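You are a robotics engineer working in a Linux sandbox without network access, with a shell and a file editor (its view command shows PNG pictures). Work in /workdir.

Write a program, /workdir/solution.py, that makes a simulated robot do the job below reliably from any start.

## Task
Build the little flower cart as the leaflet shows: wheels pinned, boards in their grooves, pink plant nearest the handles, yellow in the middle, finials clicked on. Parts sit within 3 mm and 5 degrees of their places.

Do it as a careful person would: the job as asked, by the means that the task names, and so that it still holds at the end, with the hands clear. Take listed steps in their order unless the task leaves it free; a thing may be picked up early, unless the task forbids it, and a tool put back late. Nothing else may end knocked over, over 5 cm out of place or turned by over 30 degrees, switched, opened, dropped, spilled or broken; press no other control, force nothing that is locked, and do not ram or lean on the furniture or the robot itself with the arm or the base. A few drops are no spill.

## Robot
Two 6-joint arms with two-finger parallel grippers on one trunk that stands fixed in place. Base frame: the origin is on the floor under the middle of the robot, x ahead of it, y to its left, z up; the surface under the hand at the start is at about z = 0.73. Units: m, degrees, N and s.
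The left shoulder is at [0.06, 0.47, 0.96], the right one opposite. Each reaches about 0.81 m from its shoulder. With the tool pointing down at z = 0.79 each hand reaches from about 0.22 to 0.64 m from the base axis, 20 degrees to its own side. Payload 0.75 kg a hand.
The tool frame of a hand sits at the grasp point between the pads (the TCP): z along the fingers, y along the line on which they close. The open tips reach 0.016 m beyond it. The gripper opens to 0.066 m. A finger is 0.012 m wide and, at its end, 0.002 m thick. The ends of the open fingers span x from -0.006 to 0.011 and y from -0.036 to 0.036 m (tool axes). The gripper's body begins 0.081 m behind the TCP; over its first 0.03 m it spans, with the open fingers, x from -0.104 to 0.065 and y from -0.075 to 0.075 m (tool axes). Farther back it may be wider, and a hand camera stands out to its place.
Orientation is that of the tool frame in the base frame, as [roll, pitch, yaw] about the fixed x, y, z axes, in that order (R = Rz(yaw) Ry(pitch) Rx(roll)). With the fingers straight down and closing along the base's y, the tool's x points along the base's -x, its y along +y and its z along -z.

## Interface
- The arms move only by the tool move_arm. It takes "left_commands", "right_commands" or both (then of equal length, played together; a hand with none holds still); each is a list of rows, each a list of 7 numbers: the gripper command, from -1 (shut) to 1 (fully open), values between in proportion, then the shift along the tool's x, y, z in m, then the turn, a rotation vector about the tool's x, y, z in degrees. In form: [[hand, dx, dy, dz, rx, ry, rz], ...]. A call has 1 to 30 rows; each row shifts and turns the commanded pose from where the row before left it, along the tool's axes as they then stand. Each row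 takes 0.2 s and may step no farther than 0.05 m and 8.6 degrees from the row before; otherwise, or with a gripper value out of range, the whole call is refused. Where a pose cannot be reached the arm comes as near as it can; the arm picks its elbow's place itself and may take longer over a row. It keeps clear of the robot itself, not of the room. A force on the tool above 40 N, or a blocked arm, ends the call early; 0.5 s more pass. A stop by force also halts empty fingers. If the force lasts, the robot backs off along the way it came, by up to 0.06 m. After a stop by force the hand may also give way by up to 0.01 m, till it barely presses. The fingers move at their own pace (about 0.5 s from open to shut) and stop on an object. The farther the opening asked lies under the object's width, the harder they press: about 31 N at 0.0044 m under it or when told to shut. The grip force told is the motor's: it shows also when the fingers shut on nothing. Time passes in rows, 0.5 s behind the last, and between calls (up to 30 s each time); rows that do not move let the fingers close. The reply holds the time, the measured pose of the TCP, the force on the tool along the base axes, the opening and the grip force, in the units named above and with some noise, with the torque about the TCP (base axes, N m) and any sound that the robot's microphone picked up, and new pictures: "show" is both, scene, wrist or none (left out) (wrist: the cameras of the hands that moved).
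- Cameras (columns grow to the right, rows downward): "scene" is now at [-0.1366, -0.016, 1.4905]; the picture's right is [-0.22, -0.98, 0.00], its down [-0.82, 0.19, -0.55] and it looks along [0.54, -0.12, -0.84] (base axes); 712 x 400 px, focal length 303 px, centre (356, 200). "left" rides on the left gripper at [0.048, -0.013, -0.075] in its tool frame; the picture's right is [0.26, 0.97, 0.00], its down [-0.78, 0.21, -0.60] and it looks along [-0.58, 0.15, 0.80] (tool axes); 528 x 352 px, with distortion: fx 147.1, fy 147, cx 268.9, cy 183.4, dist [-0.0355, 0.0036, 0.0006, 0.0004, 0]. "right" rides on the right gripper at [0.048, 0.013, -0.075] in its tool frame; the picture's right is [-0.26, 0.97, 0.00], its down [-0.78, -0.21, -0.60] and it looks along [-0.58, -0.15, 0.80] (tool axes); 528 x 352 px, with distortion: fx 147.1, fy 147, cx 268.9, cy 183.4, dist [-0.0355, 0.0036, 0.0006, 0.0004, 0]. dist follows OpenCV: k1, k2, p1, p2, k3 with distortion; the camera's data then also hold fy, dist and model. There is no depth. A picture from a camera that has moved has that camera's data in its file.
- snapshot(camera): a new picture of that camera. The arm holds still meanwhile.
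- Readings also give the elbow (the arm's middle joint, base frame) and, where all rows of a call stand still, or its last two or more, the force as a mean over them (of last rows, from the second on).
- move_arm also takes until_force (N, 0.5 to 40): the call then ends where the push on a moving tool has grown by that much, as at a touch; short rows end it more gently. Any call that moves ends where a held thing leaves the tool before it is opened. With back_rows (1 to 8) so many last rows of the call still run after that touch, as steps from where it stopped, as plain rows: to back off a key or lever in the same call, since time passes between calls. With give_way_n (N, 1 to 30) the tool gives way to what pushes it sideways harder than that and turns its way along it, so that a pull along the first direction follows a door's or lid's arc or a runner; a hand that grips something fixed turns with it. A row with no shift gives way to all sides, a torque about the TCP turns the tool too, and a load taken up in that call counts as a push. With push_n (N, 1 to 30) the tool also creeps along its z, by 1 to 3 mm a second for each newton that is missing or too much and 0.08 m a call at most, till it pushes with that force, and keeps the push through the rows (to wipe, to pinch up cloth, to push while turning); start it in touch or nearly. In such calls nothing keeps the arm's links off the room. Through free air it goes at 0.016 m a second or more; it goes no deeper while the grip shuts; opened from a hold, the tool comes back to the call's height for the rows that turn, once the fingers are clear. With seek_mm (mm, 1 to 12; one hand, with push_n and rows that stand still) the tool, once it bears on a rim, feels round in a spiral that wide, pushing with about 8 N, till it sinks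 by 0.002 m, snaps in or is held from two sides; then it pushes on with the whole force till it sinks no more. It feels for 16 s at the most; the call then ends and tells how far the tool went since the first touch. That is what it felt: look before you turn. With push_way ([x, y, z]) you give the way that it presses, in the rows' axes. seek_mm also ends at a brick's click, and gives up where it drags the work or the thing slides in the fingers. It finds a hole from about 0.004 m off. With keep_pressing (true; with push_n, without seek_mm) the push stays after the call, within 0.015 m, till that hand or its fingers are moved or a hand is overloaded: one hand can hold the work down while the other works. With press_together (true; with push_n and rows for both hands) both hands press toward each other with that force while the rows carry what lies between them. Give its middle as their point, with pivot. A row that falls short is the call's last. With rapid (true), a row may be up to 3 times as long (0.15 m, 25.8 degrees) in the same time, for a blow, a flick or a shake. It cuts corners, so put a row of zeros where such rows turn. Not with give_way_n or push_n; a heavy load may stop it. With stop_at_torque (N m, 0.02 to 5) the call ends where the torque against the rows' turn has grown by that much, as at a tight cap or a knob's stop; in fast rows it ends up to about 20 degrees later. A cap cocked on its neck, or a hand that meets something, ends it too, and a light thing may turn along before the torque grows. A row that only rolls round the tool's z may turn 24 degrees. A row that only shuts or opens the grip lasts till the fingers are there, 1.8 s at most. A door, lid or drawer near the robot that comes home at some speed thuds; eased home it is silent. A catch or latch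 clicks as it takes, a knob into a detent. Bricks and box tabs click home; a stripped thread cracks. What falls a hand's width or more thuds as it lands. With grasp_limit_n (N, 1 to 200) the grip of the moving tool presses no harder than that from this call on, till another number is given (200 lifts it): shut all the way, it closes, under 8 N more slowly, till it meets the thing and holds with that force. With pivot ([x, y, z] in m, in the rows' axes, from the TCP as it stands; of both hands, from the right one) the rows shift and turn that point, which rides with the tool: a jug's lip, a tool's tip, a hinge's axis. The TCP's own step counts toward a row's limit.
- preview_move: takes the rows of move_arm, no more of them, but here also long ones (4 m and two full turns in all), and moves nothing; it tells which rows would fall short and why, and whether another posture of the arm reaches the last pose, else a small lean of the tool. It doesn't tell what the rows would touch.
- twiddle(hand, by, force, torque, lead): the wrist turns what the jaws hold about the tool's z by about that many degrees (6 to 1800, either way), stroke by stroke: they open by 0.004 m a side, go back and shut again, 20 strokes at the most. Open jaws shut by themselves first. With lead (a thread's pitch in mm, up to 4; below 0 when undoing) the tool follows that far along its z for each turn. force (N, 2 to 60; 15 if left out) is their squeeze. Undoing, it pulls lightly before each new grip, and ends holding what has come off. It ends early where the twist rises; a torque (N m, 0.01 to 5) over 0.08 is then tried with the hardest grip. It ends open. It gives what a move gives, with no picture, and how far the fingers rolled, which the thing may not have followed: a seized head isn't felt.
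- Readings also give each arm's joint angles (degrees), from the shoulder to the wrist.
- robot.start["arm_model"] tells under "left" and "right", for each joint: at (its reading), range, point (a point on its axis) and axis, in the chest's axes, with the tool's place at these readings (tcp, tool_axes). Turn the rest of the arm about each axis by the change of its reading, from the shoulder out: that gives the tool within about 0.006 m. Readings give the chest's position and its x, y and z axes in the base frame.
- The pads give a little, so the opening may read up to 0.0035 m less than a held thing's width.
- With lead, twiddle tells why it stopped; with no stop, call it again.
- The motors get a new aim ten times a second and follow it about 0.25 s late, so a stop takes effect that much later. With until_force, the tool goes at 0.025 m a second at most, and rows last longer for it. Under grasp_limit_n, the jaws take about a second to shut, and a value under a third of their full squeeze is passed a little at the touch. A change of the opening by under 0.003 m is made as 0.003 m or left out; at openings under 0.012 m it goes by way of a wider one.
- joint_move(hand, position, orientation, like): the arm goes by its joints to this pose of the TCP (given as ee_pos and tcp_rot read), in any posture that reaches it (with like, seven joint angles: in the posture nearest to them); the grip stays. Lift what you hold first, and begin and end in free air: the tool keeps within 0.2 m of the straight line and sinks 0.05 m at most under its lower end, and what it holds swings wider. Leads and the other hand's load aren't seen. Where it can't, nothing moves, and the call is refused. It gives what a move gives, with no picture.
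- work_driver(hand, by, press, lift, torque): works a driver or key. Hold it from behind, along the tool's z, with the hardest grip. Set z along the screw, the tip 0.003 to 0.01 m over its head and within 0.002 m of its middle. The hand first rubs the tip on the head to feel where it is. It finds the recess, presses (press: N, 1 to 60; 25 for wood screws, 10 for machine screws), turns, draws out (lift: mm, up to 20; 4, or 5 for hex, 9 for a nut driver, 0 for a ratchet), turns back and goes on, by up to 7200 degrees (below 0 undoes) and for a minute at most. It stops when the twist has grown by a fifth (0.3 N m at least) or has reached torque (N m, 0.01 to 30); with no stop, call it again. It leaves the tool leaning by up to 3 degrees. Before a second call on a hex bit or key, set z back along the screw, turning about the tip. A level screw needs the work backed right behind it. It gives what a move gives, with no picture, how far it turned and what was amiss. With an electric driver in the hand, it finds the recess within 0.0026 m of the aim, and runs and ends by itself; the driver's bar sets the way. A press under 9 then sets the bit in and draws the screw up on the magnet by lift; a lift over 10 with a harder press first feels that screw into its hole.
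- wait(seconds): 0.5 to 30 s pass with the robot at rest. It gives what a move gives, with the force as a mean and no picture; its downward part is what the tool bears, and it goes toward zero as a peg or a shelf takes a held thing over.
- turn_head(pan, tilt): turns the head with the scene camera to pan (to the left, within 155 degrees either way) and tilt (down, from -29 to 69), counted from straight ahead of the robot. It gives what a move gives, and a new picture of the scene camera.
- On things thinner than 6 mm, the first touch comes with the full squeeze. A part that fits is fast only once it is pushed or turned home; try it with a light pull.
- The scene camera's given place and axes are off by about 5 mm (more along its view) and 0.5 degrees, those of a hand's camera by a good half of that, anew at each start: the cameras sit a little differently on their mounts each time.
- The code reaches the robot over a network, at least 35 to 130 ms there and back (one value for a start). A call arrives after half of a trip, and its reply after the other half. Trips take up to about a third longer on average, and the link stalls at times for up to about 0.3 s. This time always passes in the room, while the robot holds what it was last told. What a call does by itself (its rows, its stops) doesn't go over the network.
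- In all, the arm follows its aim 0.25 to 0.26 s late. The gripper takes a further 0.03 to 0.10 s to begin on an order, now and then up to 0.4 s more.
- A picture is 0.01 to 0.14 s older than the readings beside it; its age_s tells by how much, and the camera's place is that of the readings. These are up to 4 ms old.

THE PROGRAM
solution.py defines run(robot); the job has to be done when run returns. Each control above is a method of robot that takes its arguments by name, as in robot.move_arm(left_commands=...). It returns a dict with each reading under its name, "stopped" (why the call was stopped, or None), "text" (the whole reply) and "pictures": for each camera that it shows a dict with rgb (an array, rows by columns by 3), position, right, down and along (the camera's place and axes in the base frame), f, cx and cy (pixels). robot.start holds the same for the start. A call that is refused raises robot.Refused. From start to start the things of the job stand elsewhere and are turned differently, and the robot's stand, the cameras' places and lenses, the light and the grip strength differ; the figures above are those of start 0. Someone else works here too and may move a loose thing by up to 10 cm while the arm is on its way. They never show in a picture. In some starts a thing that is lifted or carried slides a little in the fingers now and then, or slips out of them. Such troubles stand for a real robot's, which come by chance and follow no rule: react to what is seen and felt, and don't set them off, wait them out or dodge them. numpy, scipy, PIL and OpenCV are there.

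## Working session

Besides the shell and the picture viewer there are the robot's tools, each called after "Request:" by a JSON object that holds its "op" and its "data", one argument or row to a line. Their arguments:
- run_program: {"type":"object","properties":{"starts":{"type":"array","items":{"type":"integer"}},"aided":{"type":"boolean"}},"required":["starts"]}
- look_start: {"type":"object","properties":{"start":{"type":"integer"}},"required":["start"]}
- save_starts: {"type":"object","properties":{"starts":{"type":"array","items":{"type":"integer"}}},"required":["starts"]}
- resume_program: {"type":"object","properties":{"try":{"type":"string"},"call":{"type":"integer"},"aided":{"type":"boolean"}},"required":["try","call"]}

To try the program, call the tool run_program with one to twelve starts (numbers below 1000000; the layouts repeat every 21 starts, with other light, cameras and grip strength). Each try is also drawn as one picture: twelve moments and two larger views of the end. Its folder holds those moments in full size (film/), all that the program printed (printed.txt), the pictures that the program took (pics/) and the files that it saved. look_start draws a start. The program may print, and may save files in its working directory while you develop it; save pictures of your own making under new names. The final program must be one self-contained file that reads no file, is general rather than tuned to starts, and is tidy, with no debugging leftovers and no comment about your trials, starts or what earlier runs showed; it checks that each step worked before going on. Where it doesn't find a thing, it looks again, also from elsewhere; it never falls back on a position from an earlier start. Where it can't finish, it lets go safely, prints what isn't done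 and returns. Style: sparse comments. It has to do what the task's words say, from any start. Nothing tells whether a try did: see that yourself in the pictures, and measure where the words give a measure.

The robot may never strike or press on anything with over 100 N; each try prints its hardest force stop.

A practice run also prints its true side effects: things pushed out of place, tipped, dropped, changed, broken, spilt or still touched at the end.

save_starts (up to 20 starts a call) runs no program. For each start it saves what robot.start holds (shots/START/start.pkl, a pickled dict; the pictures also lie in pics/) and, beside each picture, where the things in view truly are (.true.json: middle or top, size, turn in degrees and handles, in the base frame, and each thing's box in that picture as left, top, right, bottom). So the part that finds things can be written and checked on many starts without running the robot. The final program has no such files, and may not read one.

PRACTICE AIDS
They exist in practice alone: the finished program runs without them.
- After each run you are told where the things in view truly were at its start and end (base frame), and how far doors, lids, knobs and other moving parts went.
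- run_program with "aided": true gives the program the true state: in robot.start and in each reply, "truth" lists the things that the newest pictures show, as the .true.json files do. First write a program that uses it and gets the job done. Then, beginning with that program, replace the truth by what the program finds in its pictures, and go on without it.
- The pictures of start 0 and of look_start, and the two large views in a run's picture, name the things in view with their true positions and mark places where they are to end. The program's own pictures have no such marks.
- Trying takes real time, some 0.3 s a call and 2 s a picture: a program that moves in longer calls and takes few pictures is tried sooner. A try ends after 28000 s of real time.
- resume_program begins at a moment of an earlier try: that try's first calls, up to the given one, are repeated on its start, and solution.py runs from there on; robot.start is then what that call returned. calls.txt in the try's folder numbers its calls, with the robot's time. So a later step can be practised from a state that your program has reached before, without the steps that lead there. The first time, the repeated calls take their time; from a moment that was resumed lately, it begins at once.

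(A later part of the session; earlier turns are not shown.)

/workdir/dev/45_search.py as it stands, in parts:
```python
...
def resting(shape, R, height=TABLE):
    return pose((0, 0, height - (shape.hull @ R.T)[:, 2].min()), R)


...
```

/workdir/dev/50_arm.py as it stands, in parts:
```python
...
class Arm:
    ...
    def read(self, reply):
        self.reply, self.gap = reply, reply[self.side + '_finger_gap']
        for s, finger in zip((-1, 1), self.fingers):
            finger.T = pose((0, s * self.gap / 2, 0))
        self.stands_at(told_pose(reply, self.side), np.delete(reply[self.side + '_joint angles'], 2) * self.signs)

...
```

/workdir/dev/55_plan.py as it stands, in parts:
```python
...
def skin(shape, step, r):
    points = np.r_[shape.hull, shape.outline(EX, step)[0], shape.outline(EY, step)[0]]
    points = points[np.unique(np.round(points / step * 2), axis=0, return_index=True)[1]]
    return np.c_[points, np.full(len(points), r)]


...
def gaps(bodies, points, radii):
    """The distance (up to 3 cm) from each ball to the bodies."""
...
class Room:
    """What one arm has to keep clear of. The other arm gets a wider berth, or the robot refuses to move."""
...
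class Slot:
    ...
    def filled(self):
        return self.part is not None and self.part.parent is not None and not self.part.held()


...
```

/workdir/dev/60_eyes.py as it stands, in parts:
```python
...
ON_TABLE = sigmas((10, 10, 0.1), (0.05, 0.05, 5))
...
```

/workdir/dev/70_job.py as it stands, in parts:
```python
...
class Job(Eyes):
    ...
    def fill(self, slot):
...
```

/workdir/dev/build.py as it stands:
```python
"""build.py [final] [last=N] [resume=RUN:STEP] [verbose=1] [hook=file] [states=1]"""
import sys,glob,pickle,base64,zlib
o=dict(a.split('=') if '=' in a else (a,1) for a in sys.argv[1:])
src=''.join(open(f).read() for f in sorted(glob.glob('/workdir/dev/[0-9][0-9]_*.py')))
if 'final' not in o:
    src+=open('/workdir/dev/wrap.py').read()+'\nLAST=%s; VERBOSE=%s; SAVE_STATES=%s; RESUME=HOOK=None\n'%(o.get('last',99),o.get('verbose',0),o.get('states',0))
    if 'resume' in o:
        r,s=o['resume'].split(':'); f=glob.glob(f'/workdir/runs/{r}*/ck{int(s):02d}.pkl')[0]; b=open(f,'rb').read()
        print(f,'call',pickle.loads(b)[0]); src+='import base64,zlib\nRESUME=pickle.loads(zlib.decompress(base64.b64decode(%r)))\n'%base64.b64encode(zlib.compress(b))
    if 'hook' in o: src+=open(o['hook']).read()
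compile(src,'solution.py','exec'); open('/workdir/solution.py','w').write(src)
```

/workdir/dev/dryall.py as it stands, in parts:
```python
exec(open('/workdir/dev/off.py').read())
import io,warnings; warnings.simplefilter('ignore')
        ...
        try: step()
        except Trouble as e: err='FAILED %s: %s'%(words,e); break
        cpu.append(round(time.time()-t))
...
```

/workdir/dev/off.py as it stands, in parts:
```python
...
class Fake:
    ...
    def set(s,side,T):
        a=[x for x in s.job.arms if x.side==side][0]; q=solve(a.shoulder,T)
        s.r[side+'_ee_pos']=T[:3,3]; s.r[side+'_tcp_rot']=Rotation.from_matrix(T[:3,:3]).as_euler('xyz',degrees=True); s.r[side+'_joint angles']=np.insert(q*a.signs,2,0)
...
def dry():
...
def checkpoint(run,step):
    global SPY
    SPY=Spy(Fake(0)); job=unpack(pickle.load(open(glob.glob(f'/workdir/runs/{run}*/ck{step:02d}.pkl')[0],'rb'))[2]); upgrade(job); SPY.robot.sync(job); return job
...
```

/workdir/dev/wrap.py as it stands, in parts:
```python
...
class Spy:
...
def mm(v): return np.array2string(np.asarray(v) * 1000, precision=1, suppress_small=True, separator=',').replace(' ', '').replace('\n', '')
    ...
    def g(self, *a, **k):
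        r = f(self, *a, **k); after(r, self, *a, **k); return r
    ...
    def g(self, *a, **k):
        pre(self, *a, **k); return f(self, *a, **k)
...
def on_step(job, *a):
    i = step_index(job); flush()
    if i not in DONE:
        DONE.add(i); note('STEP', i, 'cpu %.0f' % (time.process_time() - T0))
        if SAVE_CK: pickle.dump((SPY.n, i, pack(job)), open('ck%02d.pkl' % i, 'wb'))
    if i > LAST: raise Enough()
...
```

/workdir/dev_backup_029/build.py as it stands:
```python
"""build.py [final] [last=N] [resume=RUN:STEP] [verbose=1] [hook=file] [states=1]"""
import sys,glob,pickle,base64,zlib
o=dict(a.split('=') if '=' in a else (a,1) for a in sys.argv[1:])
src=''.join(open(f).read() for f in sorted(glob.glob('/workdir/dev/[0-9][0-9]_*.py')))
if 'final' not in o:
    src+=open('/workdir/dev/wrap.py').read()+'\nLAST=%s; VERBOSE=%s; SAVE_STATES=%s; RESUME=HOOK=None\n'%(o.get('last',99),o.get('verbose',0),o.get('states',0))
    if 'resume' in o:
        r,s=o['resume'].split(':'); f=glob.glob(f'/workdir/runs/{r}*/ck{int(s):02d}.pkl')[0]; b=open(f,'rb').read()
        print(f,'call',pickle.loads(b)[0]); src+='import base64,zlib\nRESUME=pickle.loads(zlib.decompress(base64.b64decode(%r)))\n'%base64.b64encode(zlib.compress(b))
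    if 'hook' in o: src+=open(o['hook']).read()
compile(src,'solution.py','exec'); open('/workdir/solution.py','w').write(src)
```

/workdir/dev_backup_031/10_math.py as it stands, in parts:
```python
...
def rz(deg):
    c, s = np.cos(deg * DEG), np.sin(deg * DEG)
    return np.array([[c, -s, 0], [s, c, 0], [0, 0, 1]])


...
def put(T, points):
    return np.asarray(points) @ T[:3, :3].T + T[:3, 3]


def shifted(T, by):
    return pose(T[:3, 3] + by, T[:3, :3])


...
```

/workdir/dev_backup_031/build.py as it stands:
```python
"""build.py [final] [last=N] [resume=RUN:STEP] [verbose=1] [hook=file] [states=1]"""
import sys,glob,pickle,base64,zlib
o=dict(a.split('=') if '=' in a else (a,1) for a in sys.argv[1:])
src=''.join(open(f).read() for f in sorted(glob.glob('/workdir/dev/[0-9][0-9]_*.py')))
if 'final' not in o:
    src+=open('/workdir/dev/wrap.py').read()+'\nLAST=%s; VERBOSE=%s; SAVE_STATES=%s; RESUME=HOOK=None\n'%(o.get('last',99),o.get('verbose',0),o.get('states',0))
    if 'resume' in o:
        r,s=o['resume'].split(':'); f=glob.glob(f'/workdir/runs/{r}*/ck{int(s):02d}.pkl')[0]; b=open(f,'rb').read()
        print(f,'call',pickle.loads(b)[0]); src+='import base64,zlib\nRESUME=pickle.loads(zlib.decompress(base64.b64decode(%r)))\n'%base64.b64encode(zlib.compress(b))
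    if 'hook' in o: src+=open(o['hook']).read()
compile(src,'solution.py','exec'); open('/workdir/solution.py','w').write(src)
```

```bash
cd /workdir && cat dev/50_arm.py; cat dev/off.py | sed -n 1,115p; cat /tmp/dry_a.txt /tmp/dry_b.txt
```

```text
# ---------------------------------------------------------------- the arms

UPPER, FORE, HAND, KINK = np.hypot(0.3, 0.06), 0.3, 0.1997, np.arctan2(0.06, 0.3) / DEG
LOWEST, HIGHEST = np.array([[-150, -90, 27, -120, 14, -168], [150, 66.5, 165, 120, 118, 168]])
LEVER = np.array([9, 9, 6, 3.5, 3.5, 1.5]) * MM
SAG = np.array([0, 1.92, 1.5, 7.2, 4.4, 0])
PAD, WIDEST = np.array([3.4, 0, 16]) * MM, 0.066


class Trouble(Exception):
    """A step did not work out; it may be tried anew."""


class Missing(Trouble):
    """A search of the whole table has not turned up a part."""


class Halted(Trouble):
    """The robot ended a move early."""


def chain(shoulder, q):
    """Each joint's axis and place, and the tool's pose."""
    A = rz(q[0])
    elbow = shoulder + A @ ry(q[1] + KINK)[:, 2] * UPPER
    B = A @ ry(q[1] + q[2] - 90)
    wrist = elbow + B[:, 0] * FORE
    C = B @ rx(q[3]) @ ry(q[4])
    axes = np.array([EZ, A[:, 1], A[:, 1], B[:, 0], C[:, 1], C[:, 0]])
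    return axes, np.array([shoulder, shoulder, elbow, wrist, wrist, wrist]), pose(wrist + C[:, 0] * HAND, C @ rx(q[5]) @ ry(90))


def solve(shoulder, T):
    """The joint angles for poses of the tool, with the wrist bent downward; NaN where it is too far."""
    x, y, z, p = np.moveaxis(T[..., :3, :], -1, 0)
    w = p - z * HAND - shoulder
    d = np.linalg.norm(w, axis=-1)
    d = np.where((d > 0.1) & (d < UPPER + FORE), d, np.nan)
    lean = np.arccos(w[..., 2] / d) - np.arccos((UPPER ** 2 + d * d - FORE ** 2) / (2 * UPPER * d))
    bend = np.arccos((d * d - UPPER ** 2 - FORE ** 2) / (2 * UPPER * FORE))
    side = unit(cross(EZ, w))
    ahead = cross(side, EZ) * np.sin(lean + bend)[..., None] + EZ * np.cos(lean + bend)[..., None]
    zs, zu, za, ya, xa = ((a * b).sum(-1) for a, b in ((z, side), (z, cross(ahead, side)), (z, ahead), (y, ahead), (x, ahead)))
    return np.stack([np.arctan2(w[..., 1], w[..., 0]), lean - KINK * DEG, bend + KINK * DEG,
                     np.arctan2(zs, -zu), np.arccos(np.clip(za, -1, 1)), np.arctan2(ya, -xa)], -1) / DEG


def told_pose(reply, side):
    return pose(reply[side + '_ee_pos'], Rotation.from_euler('xyz', reply[side + '_tcp_rot'], degrees=True).as_matrix())


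class Servo:
    """How far the joints stay behind their orders, from weight and friction; refined with every free move."""

    def __init__(self):
        self.k, self.P = np.zeros(13), np.diag([0.05] * 12 + [0.02]) ** 2

    def weigh(self, sigma):
        self.k[12] = self.P[12] = self.P[:, 12] = 0
        self.P[12, 12] = sigma ** 2

    def terms(self, q, way):
        axes, places, T = chain(np.zeros(3), q)
        arm = -cross(axes, places[3] + 0.06 * T[:3, 2] - places)[:, 2]
        upper = 0.55 * np.hypot(*places[2, :2]) * np.sign(q[1] + KINK) * np.eye(6)[1]
        give = way * (0, 1.19, 0, 0, 0, 0) - SAG
        newton = -cross(axes, T[:3, 3] - places)[:, 2] * give / 13
        return give * (arm + upper) + way * (0.15, 0.13, 0.41, 0.14, 0.19, 0.2), np.c_[np.eye(6), np.diag(way), newton]

    def lag(self, q, way):
        usual, H = self.terms(q, way)
        return usual + H @ self.k

    def learn(self, q, way, lag):
        axes, places, T = chain(np.zeros(3), q)
        scatter = np.linalg.solve(np.c_[cross(axes, T[:3, 3] - places), axes].T, np.diag(sigmas(0.35, 0.15))) / DEG
        H, surprise = self.terms(q, way)[1], lag - self.lag(q, way)
        self.P[:6, :6] += np.eye(6) * 0.006 ** 2
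        S = H @ self.P @ H.T + scatter @ scatter.T + np.diag(np.where(abs(way) < 1, 1, 0.03) ** 2)
        K = np.linalg.solve(S, H @ self.P).T
        if surprise @ np.linalg.solve(S, surprise) < 40:
            self.k, self.P = self.k + K @ surprise, self.P - K @ S @ K.T


class Arm:
    """An arm whose true posture is its reading plus estimated offsets."""

    DRIFT = sigmas(1.0, 0.3)

    def __init__(self, world, robot, side):
        self.world, self.robot, self.side = world, robot, side
        s = 1 if side == 'left' else -1
        self.signs = np.array([-s, 1, 1, -s, 1, -s])
        self.shoulder = np.array([0.06, s * 0.47, 0.96])
        self.offsets, self.drift = np.zeros(6), np.zeros(6)
        self.k_offsets, self.k_drift = world.allot(np.array([1.0, 1.0, 1.2, 3, 3, 3]) * DEG), world.allot(self.DRIFT)
        axes = [[s * 0.2566, -0.7755, -0.5769], [0.9665, s * 0.2049, s * 0.1544], [0, -0.5972, 0.8021]]
        self.mount = pose((0.048, -s * 0.013, -0.075), Rotation.from_matrix(axes).as_matrix())
        self.camera = Thing(world, side, None, self, self.mount, sigmas(2.5, 0.4))
        self.palm = Thing(world, 'palm', PALM, self, pose())
        self.fingers = [Thing(world, 'finger', shape, self, pose()) for shape in FINGERS]
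        self.load = self.grasp = self.q = self.command = None
        self.grip, self.view = 1.0, View(robot.start['pictures'][side])
        self.servo, self.way = Servo(), np.zeros(6)
        self.read(robot.start)
        world.arms.append(self)

    def read(self, reply):
        self.reply, self.gap = reply, reply[self.side + '_finger_gap']
        for s, finger in zip((-1, 1), self.fingers):
            finger.T = pose((0, s * self.gap / 2, 0))
        self.stands_at(told_pose(reply, self.side), np.delete(reply[self.side + '_joint angles'], 2) * self.signs)

    def stands_at(self, T, roughly=None):
        q = solve(self.shoulder, T)
        if roughly is not None and not abs(q - roughly).max() < 5:
            q = roughly
        kept = 1 if self.q is None else np.exp(-np.linalg.norm((q - self.q) * LEVER) / 0.4)
        P, k = self.world.P, self.k_drift
        P[k] *= kept
        P[:, k] *= kept
        P[k, k] += np.diag(self.DRIFT ** 2) * (1 - kept ** 2)
        self.q, self.drift, self.known = q, self.drift * kept, None

    def amend(self, d):
        self.offsets = self.offsets + d[self.k_offsets] / DEG
        self.drift, self.known = self.drift + d[self.k_drift], None

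    def unsettle(self):
        for k, sigma in ((self.k_offsets, np.array([0.3, 0.3, 0.3, 1, 1, 1]) * DEG), (self.k_drift, self.DRIFT * 1.5)):
            self.world.P[k, k] += np.diag(sigma ** 2)
        self.camera.loosen(sigmas(0.5, 0.1))

    def posture(self):
        return self.q + self.offsets

    def tool(self, posture):
        return nudged(chain(self.shoulder, posture)[2], self.drift)

    def pose(self):
        if self.known is None:
            self.known = self.tool(self.posture())
        return self.known

    def jacobian(self):
        axes, places, T = chain(self.shoulder, self.posture())
        J = np.zeros((6, World.SIZE))
        J[:, self.k_offsets] = np.c_[cross(axes, T[:3, 3] - places), axes].T
        J[:, self.k_drift] = np.eye(6)
        return J

    def postures(self, tools):
        """The postures for true poses of the tool."""
        T = tools.copy()
        T[..., :3, :3], T[..., :3, 3] = turn(-self.drift[3:]) @ T[..., :3, :3], T[..., :3, 3] - self.drift[:3]
        return solve(self.shoulder, T)

    def reach(self, T):
        q = self.postures(T)
        return q if ((q > LOWEST - 5) & (q < HIGHEST + 3)).all() else None

    def strain(self, tools):
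        """How awkward poses of the tool are; infinite if out of reach."""
        q = self.postures(tools)
        over = np.maximum(LOWEST + (10, 10, 16, 50, 22, 25) - q, q - HIGHEST + (10, 10, 10, 50, 15, 25))
        cost = np.maximum(0, over) ** 2 @ (0.01, 0.01, 0.004, 0.0004, 0.003, 0.002) + (q[..., 5] / 200) ** 2
        return np.where(((q > LOWEST) & (q < HIGHEST)).all(-1), cost + 3 * (1 + tools[..., 2, 2]), np.inf)

    def links(self, posture):
        _, places, _ = chain(self.shoulder, posture)
        return [(LINK, pose(a, frame(b - a))) for a, b in (places[1:3], places[2:4])]

    def bodies(self, T):
        """The hand and the links with the tool at T."""
        posture = self.reach(T)
        return [(t.shape, T @ t.T) for t in (self.palm, *self.fingers)] + ([] if posture is None else self.links(posture))

    def beads(self):
        return hand_beads(self.gap, self.load and (self.load.shape, self.load.T))

    def call(self, control, **arguments):
        try:
            reply = getattr(self.robot, control)(**arguments)
        except self.robot.Refused as refusal:
            self.world.berth = min(self.world.berth + 0.005, 0.04)
            raise Trouble(f'{self.side} arm: {refusal}')
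        for arm in self.world.arms:
            arm.read(reply)
        self.world.snaps += 'snap' in reply['text'].partition('heard:')[2].partition('\n')[0]
        if reply['stopped']:
            self.command = None
            raise Halted(f'{self.side} arm: {reply["stopped"]}')
        return reply

    def rows(self, rows):
        return self.call('move_arm', **{self.side + '_commands': rows})

    def order(self, command):
        T = chain(self.shoulder, command)[2]
        self.call('joint_move', hand=self.side, position=T[:3, 3].tolist(), like=np.insert(command * self.signs, 2, 0).tolist(),
                  orientation=Rotation.from_matrix(T[:3, :3]).as_euler('xyz', degrees=True).tolist())
        self.command = command

    def relax(self):
        """Orders the arm to where it is, so that it neither presses nor creeps."""
        self.way = np.zeros(6)
        self.order(self.q + self.servo.lag(self.q, self.way))

    def step(self, posture, free=True):
        """A short move to a true posture. Friction is taken up first in the joints that turn back."""
        target = posture - self.offsets
        way = np.clip((target - self.q) * LEVER / 0.0003, -1, 1)
        if (abs(way - self.way) * (0, 1, 0.5, 0, 0, 0)).max() > 0.8:
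            self.order(self.q + self.servo.lag(self.q, way * (0, 0.75, 0.5, 0, 0, 0)))
        self.way = way
        self.order(target + self.servo.lag(target, way))
        if free:
            self.servo.learn(target, way, self.command - self.q)

    def follow(self, postures):
        """A long move through true postures, one a row."""
        if self.command is None:
            self.command = self.q
            self.relax()
        targets, rows = np.array(postures) - self.offsets, []
        ways = np.clip(np.diff([self.q, *targets], axis=0) * LEVER / 0.0003, -1, 1)
        A = chain(self.shoulder, self.command)[2]
        for target, way in zip([self.q, *targets[:-1]], [ways[0], *ways[:-1]]):
            d = offset(A, chain(self.shoulder, target + self.servo.lag(target, way))[2])
            n = int(max(np.linalg.norm(d[:3]) / 0.048, np.linalg.norm(d[3:]) / DEG / 8.3)) + 1
            steps = [inv(nudged(A, d * i / n)) @ nudged(A, d * (i + 1) / n) for i in range(n)]
            rows += [[self.grip, *step[:3, 3].tolist(), *(rotvec(step) / DEG).tolist()] for step in steps]
            A, self.way = nudged(A, d), way
        for i in range(0, len(rows), 30):
            self.rows(rows[i:i + 30])
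        self.step(postures[-1])

    def glide(self, T, stride=0.012, free=True):
        """Goes straight to a true pose of the tool, in steps."""
        A = self.pose()
        d = offset(A, T)
        n = int(max(np.linalg.norm(d[:3]), 0.15 * np.linalg.norm(d[3:])) / stride) + 1
        postures = [self.reach(nudged(A, d * (i + 1) / n)) for i in range(n)]
        if any(q is None for q in postures):
            raise Trouble(f'the {self.side} arm cannot reach so far')
        for q in postures:
            self.step(q, free)

    def press(self, posture, newtons):
        """Bears straight down on what the fingers touch in this posture."""
        axes, places, T = chain(self.shoulder, posture)
        target, give = posture - self.offsets, -cross(axes, T[:3, 3] - places)[:, 2] * SAG / 13 * newtons
        self.way = np.clip(give * LEVER / 0.0003, -1, 1)
        self.order(target + self.servo.lag(target, self.way) + give)

    def miss(self, T, points):
        """How far points on the tool are from where they would be at the pose T."""
        return put(T, points) - put(self.pose(), points)

    def check_hold(self):
        if self.gap < min(self.grasp.width - 0.005, self.grasp.width / 2) or self.gap < self.grasp.width - 0.008:
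            part, self.load = self.load, None
            part.lose()
            part.dropped = True
            self.servo.weigh(0.02)
            raise Trouble(f'the {part.name} slipped out')

    def jaws(self, gap):
        self.grip = float(np.clip(2 * gap / WIDEST - 1, -1, 1))
        self.rows([[self.grip, 0, 0, 0, 0, 0, 0]])

    def open_wide(self):
        if self.grip < 1 and not self.load:
            self.jaws(WIDEST)
"""offline dry run: perfect servo, perfect vision"""
exec(open('/workdir/dev/lib.py').read())
exec(open('/workdir/dev/wrap.py').read())
LAST=99; VERBOSE=0; SAVE_STATES=0; RESUME=HOOK=None; SAVE_CK=False; LOGF=sys.stdout
class Fake:
    Refused=Exception
    def __init__(s,n):
        s.start=pickle.load(open(f'/workdir/shots/{n}/start.pkl','rb')); s.r={k:v for k,v in s.start.items() if k!='pictures'}; s.r['stopped']=None; s.job=None; s.r['text']=''
    def set(s,side,T):
        a=[x for x in s.job.arms if x.side==side][0]; q=solve(a.shoulder,T)
        s.r[side+'_ee_pos']=T[:3,3]; s.r[side+'_tcp_rot']=Rotation.from_matrix(T[:3,:3]).as_euler('xyz',degrees=True); s.r[side+'_joint angles']=np.insert(q*a.signs,2,0)
    def sync(s,job):
        s.job=job
        for a in job.arms: s.set(a.side,chain(a.shoulder,a.q)[2]); s.r[a.side+'_finger_gap']=a.gap; a.reply=s.r
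    def out(s,dt): s.r['time']+=dt; return dict(s.r)
    def joint_move(s,hand,position,orientation,like):
        s.set(hand,pose(position,Rotation.from_euler('xyz',orientation,degrees=True).as_matrix())); return s.out(0.9)
    def move_arm(s,**k):
        for side in ('left','right'):
            rows=k.get(side+'_commands'); T=told_pose(s.r,side)
            if rows is None: continue
            for r in rows: T=T@pose(r[1:4],turn(np.array(r[4:])*DEG))
            s.set(side,T); g=(rows[-1][0]+1)*0.033
            s.r[side+'_finger_gap']=g if g>0 else s.width; n=len(rows)
        return s.out(0.7+0.2*n)
    def wait(s,seconds): return s.out(seconds)
    def turn_head(s,**k): return s.out(1)
    def snapshot(s,camera): return {'pictures':s.start['pictures']}
def dry():
    before(Job,'tug',lambda s,p,g: note('TUG',p.name,mm((g-p.T)[:2,3])))
    Servo.lag=lambda s,q,w: np.zeros(6); Servo.learn=lambda *a: None
    def fit(s,*things,doubting=()):
        f=s.trace(*things); found=[t for t,n in zip(things,f.edges.seen) if n>5]
        if found: s.world.correct(f.J,f.noise,f.y,f.foreseen())
        s.found+=found; return found
    Sight.fit=fit; Sight.presence=lambda s,t: 0.6
    def find(s,part,sight,near=None): part.inspected=True; return True
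    Eyes.find=find; Eyes.glance=lambda s: None
    def click(s): s.slots[-1].fast=s.slots[-2].fast=True
    f=Job.click_finials
    def cf(s):
        try: f(s)
        except Trouble as e:
            if 'clicked' not in str(e): raise
        click(s)
    cf.__name__='click_finials'; Job.click_finials=cf
    before(Job,'grip',lambda s,m: setattr(SPY.robot,'width',m.grasp.width))
    global flush
    def flush():
        s=CUR['sight']; CUR['sight']=None
        if s is not None and VERBOSE: print('  @%d %s:'%(s.n,s.camera.name),' '.join(s.lines))
def checkpoint(run,step):
    global SPY
    SPY=Spy(Fake(0)); job=unpack(pickle.load(open(glob.glob(f'/workdir/runs/{run}*/ck{step:02d}.pkl')[0],'rb'))[2]); upgrade(job); SPY.robot.sync(job); return job
import re,ast
def layout(s):
    L=[]
    for f in glob.glob(f'/workdir/shots/{s}/pics/*.true.json')+glob.glob(f'/workdir/shots/{s}/*.true.json'):
        d=json.load(open(f)); L+=d if isinstance(d,list) else d.get('things',[])
    if s<10:
        for x in pickle.load(open(f'/workdir/runs/011_start{s}/log.pkl','rb')):
            for r in x:
                if isinstance(r,dict) and r.get('truth'): L+=r['truth']
    U=[]
    for t in L:
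        if 'centre' in t and not any(u['name']==t['name'] and np.linalg.norm(np.subtract(u['centre'],t['centre']))<0.02 for u in U): U.append(t)
    return U
def from_truth(s):
    global SPY
    SPY=Spy(Fake(s)); job=Job(SPY); SPY.robot.sync(job); L=layout(s); get=lambda n:[t for t in L if t['name']==n]
    flat=lambda t:pose((*t['centre'][:2],TABLE),rz(t['yaw'])); sg=sigmas((1,1,0.1),(0.05,0.05,0.3)); miss=[]
    job.canopy.set(None,flat(get('striped canopy')[0]),sg); job.cart.set(None,flat(get('cart chassis')[0])@pose((0.02,0,0)),sg)
    for p,c in zip(job.parts[2:5],PLANTS): p.set(None,flat(get(c+' potted plant')[0]),sg)
    F=get('ball finial')
    for p,t in zip(job.parts[5:7],F+[dict(centre=[0.6,0.5-0.1*i,0.739],yaw=50) for i in range(2)]): p.set(None,pose(t['centre'],rz(t['yaw']+180)@ry(81)),sg)
    W=get('wheel rack'); B=get('board rack'); wh=get('cart wheel'); po=get('canopy pole'); sb=get('side board'); tb=get('tail board')
    if W: T=flat(W[0])
    elif len(wh)==2: T=pose((*np.mean([t['centre'][:2] for t in wh],0),TABLE),rz(wh[0]['yaw']))@pose((0.045,0,0))
    elif len(po)==2: T=pose((*np.mean([t['centre'][:2] for t in po],0),TABLE),rz(po[0]['yaw']))@pose((-0.065,0,0))
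    else: T=pose((0.58,-0.27,TABLE),rz(-88)); miss.append('W')
    job.racks[0].set(None,T,sg)
    if B: T=flat(B[0])
    elif tb: T=flat(tb[0])@pose((0,-0.05,0))
    elif len(sb)==2: T=pose((*np.mean([t['centre'][:2] for t in sb],0),TABLE),rz(sb[0]['yaw']))@pose((0,0.025,0))
    else: T=pose((0.47,0.31,TABLE),rz(-88)); miss.append('B')
    job.racks[1].set(None,T,sg)
    lying=[t for t in get('linch pin') if t['centre'][2]<0.745]; pins=[p for p in job.parts if p.name=='linch pin']
    for p,t in zip(pins,lying): p.set(None,pose(t['centre'],rz(t['yaw'])@ry(90))@pose((0,0,0.0015)),sg)
    for p in job.parts+job.racks: p.inspected=True
    job.surveyed=True
    for a in job.arms:
        a.stands_at(pose(a.shoulder*(1,1.17,1)+(0.24,0,0.09),ry(180)))
        job.world.reset(a.k_offsets,np.eye(6)*(0.15*DEG)**2); job.world.reset(a.camera.k,np.diag(sigmas(0.4,0.15)**2))
    SPY.robot.sync(job); job.info='W %s lying %d finials %d %s'%(show(job.racks[0].T),len(lying),len(F),miss); return job
def picture(run,n):
    """the picture behind overlay number n"""
    d=(glob.glob(f'/workdir/runs/{run}')+glob.glob(f'/workdir/runs/{run}*'))[0]
    os_=sorted(int(f[-8:-4]) for f in glob.glob(d+'/o*.jpg')); ps=sorted(glob.glob(d+'/pics/*.png'),key=lambda f:int(os.path.basename(f).split('_')[0]))
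    calls=[l.split() for l in open(d+'/calls.txt')]; snaps=[int(c[0]) for c in calls if c[-1]=='snapshot']
    k=len(snaps)-snaps.index(n); return load(ps[-k])
def sight_at(job,run,n,gap=None):
    v=picture(run,n); name=v.path.split('_')[-1][:-4]
    if name=='scene': s=Sight(job.world,job.head,v)
    else:
        a=job.arms[name=='right']; a.stands_at(v.told@inv(a.mount))
        if gap is not None:
            a.gap=gap
            for sg,f in zip((-1,1),a.fingers): f.T=pose((0,sg*gap/2,0))
        s=Sight(job.world,a.camera,v)
    s.lines=[]; s.Es=[]; s.n=n; return s

def look_at(job,run,n,*parts,gap=0.066):
    s=sight_at(job,run,n,gap); job.sight=lambda arm=None: s; SPY.n=n; CUR['sight']=s
    if s.camera is not job.head: job.look(s.camera.parent,*parts)
    return s
```

```bash
cd /workdir && cat dev/why.py && cat > dev/dryho.py <<'EOF'
"""dry test of recovery with a part lying on the table: dryho.py RUN"""
exec(open('/workdir/dev/off.py').read())
import io,warnings; warnings.simplefilter('ignore')
dry(); run=sys.argv[1]; rng=np.random.default_rng(int(sys.argv[2]))
cases={'wheel':(2,0),'wheel2':(3,0),'tail board':(6,0),'side board':(7,0),'pink plant':(9,1),'pole':(12,1),'linch pin':(4,0),'finial':(15,0)}
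for name in sys.argv[3].split(',') if len(sys.argv)>3 else cases:
    step,rest=cases[name]
    for k in range(3):
        job=checkpoint(run,step); LOGF=io.StringIO(); nm=name.rstrip('2')
        slot=job.slots[step-2]; fixed=[s.part for s in job.slots if s.filled()]
        ps=[p for p in job.parts if p.name==nm and p not in fixed]; p=ps[0]
        for q in ps[1:]: job.parts.remove(q); q.parent=q.T=None
        for _ in range(200):
            xy=rng.uniform((0.25,-0.35),(0.58,0.35)); T=shifted(resting(p.shape,rz(rng.uniform(0,360))@p.kind.rests[rest][0]),np.r_[xy,0])
            if gaps(Room(job.arms[0],[p],(),True).bodies,put(T,skin(p.shape,0.008,0)[:,:3]),0).min()>0.004: break
        p.set(None,T,ON_TABLE/10)
        for q in job.parts+job.racks: q.inspected=True
        t=time.time(); err='ok'
        try: job.fill(slot)
        except Trouble as e: err='FAILED %s'%e
        takes=[re.sub(r'.*TAKE (.*) (left|right) cost (\S+) g(\d+) skew (\S+) .* tilt (\d+) (\d+)',r'\1:\2 \3 g\4 t\6/\7',l) for l in LOGF.getvalue().split('\n') if 'TAKE' in l]
        print(name,mm(xy),err,'cpu %.0f'%(time.time()-t),takes,flush=True)
EOF
ls runs | tail -22; sleep 420; cat /tmp/dry_a.txt /tmp/dry_b.txt
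```

```text
exec(open('/tmp/t5.py').read().split('job=from_truth(5)')[0])
import io
def limits(job,site):
    out=[]
    for a in job.arms:
        q=a.postures(site.stops); over=np.maximum(LOWEST-q,q-HIGHEST); m=np.nan_to_num(over.max(-1).max(0),nan=99); m[site.tools[...,2,2]>-0.35]=99
        for i in np.argsort(m.ravel())[:3]:
            g,t=np.unravel_index(i,m.shape); out.append((m[g,t].round(1),a.side,int(g),int(t),q[0,g,t].round(0).tolist(),site.tools[g,t][:3,2].round(2).tolist()))
    [print('   L',*o) for o in sorted(out)[:3]]
def run_to_failure(s):
    global LOGF
    job=from_truth(s); LOGF=io.StringIO()
    try:
        while True:
            i=step_index(job); words,step=next(job.undone(),(0,None))
            if not step: return job,None
            step()
    except Trouble as e: print(s,i,e); return job,job.slots[i-2]
if __name__=='__main__':
    dry()
    for s in map(int,sys.argv[1:]):
        job,slot=run_to_failure(s)
        for p in job.parts if slot else ():
            if p.name==slot.name and not p.rides_on(job.cart):
                why(job,p); limits(job,job.source(p))
                for site in job.source(p),job.slot_site(p,slot):
                    cheapest(job.arms,[(0,[(site,site)])])
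                    for a in job.arms:
                        for g in range(len(p.kind.grasps)) if len(p.kind.grasps)<20 else ():
                            while site.cost(a)[g].min()<np.inf and not site.check(a,g,site.cost(a)[g].argmin()): pass
                        if len(p.kind.grasps)<20: print('  ',a.side,site.cost(a).min(1).round(1))
026_start1
027_start1
028_start1
029_start0
029_start2
029_start4
030_start11
030_start13
030_start2
030_start22
030_start27
030_start7
031_start10
031_start12
031_start14
031_start16
031_start18
031_start19
031_start3
031_start5
031_start8
031_start9
0  calls 1258 cpu 6 ch:l0.2 ch:r0.2 wh:r0.2 wh:r0.5 li:r0.5 li:r3.4 ta:l0.7 si:l0.2 si:l0.2 pi:r0.2 ye:r0.0 pu:r0.0! po:r0.8 po:r0.0 ca:l0.8 fi:l2.0 fi:l3.3 fi:l1.7
1  calls 1212 cpu 4 pi:r0.0 ch:l0.8 wh:r0.2 wh:r1.3 li:r0.6 li:r3.7 ta:l0.7 si:l0.2 si:l0.2 pi:r0.4 ye:r0.0 pu:r0.0! po:r0.9 po:r0.0 ca:l3.1 fi:l1.7 fi:l1.7
2  calls 1249 cpu 5 pi:r0.0 ch:l0.3 wh:r0.2 wh:r0.5 li:r0.5 li:r3.4 ta:l0.7 si:l0.2 si:l0.3 pi:r0.4 ye:r0.0 pu:r0.1! po:r0.8 po:r0.0 ca:l3.1 fi:l1.8 fi:l0.3 fi:l1.7
3  calls 1384 cpu 89 ch:l0.1 ch:r0.3 wh:r2.7 TUG wheel rack [-50.,-86.6] li:r2.1 wh:r4.3 wh:r1.5 li:r8.2 li:r0.7! li:r0.7 li:r6.2 ta:l0.6 si:l0.1 si:l0.2 pi:r0.2 ye:r0.0 pu:r0.0! po:r0.8 po:r0.0 ca:l0.5 fi:l1.8 fi:r3.6 TUG wheel rack [50.,86.6] wh:r3.1
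4  calls 1139 cpu 4 ch:r0.2 wh:r0.2 wh:r1.5 li:r0.6 li:r4.3 ta:l0.7 si:l0.2 si:l0.2 pi:l1.3 ye:r0.0 pu:r0.0! po:r0.9 po:r0.0 ca:l0.3 fi:l1.9 fi:l2.1
10  calls 1312 cpu 6 pi:r0.0 fi:l0.1 ch:l1.1 wh:r0.2 wh:r0.9 li:r0.5 li:r3.5 ta:l0.7 si:l0.2 si:l0.2 pi:r0.5 ye:r0.0 pu:r0.0! po:r0.8 po:r0.0 TUG canopy [-50.,86.6] ca:l4.9 ca:l1.7 fi:l1.8 fi:l0.1 fi:l1.7
11  calls 1274 cpu 41 pi:r0.3 ye:r0.0 ch:l0.6 wh:r0.2 wh:r0.5 li:r0.9 li:r0.5 li:r5.5 ta:l0.6 si:l0.1 si:l0.2 pi:r0.4 ye:r0.0 pu:r0.0! po:r0.8 po:r0.0 ca:l3.1 fi:l1.7 fi:l1.7
12  calls 1255 cpu 18 pu:r0.0 ch:l0.7 wh:r0.2 wh:r1.0 li:r0.6 li:r4.1 li:r5.5 ta:l0.7 si:l0.1 si:l0.2 pi:r0.3 ye:r0.0 pu:r0.0! po:r0.9 po:r0.0 ca:l1.2 fi:l1.7 fi:l1.7
13  calls 1311 cpu 42 pi:r0.0 fi:l0.0 ch:l0.6 wh:r0.2 wh:r0.2 li:r0.9 li:r0.7 li:r4.8 ta:l0.7 si:l0.2 si:l0.2 pi:r0.5 ye:r0.0 pu:r0.0! po:r0.9 po:r0.0 ca:l3.1 fi:l1.8 fi:l0.1 fi:l1.7
14  calls 1322 cpu 5 pi:r0.0 pu:r0.0 fi:l0.0 ch:l1.1 wh:r0.2 wh:r0.2 li:r0.9 li:r5.8 ta:l0.7 si:l0.2 si:l0.3 pi:r0.4 ye:r0.0 pu:r0.0! po:r0.9 po:r0.0 ca:l3.1 fi:l2.0 fi:l0.3 fi:l1.7
15  calls 1291 cpu 5 pi:r0.0 pu:l0.4 fi:l0.1 ch:l1.1 wh:r0.2 wh:r0.2 li:r0.5 li:r3.5 ta:l0.7 si:l0.1 si:l0.2 pi:r0.4 ye:r0.0 pu:l0.6 po:r0.9 po:r0.0 ca:l3.1 fi:l1.7 fi:l3.1
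```

```bash
cd /workdir && python dev/build.py && (nohup sh -c 'sleep 400; OMP_NUM_THREADS=1 python dev/dryho.py 030_start7 1' > /tmp/ho.txt 2>&1 &)
```

```text
(no output)
```

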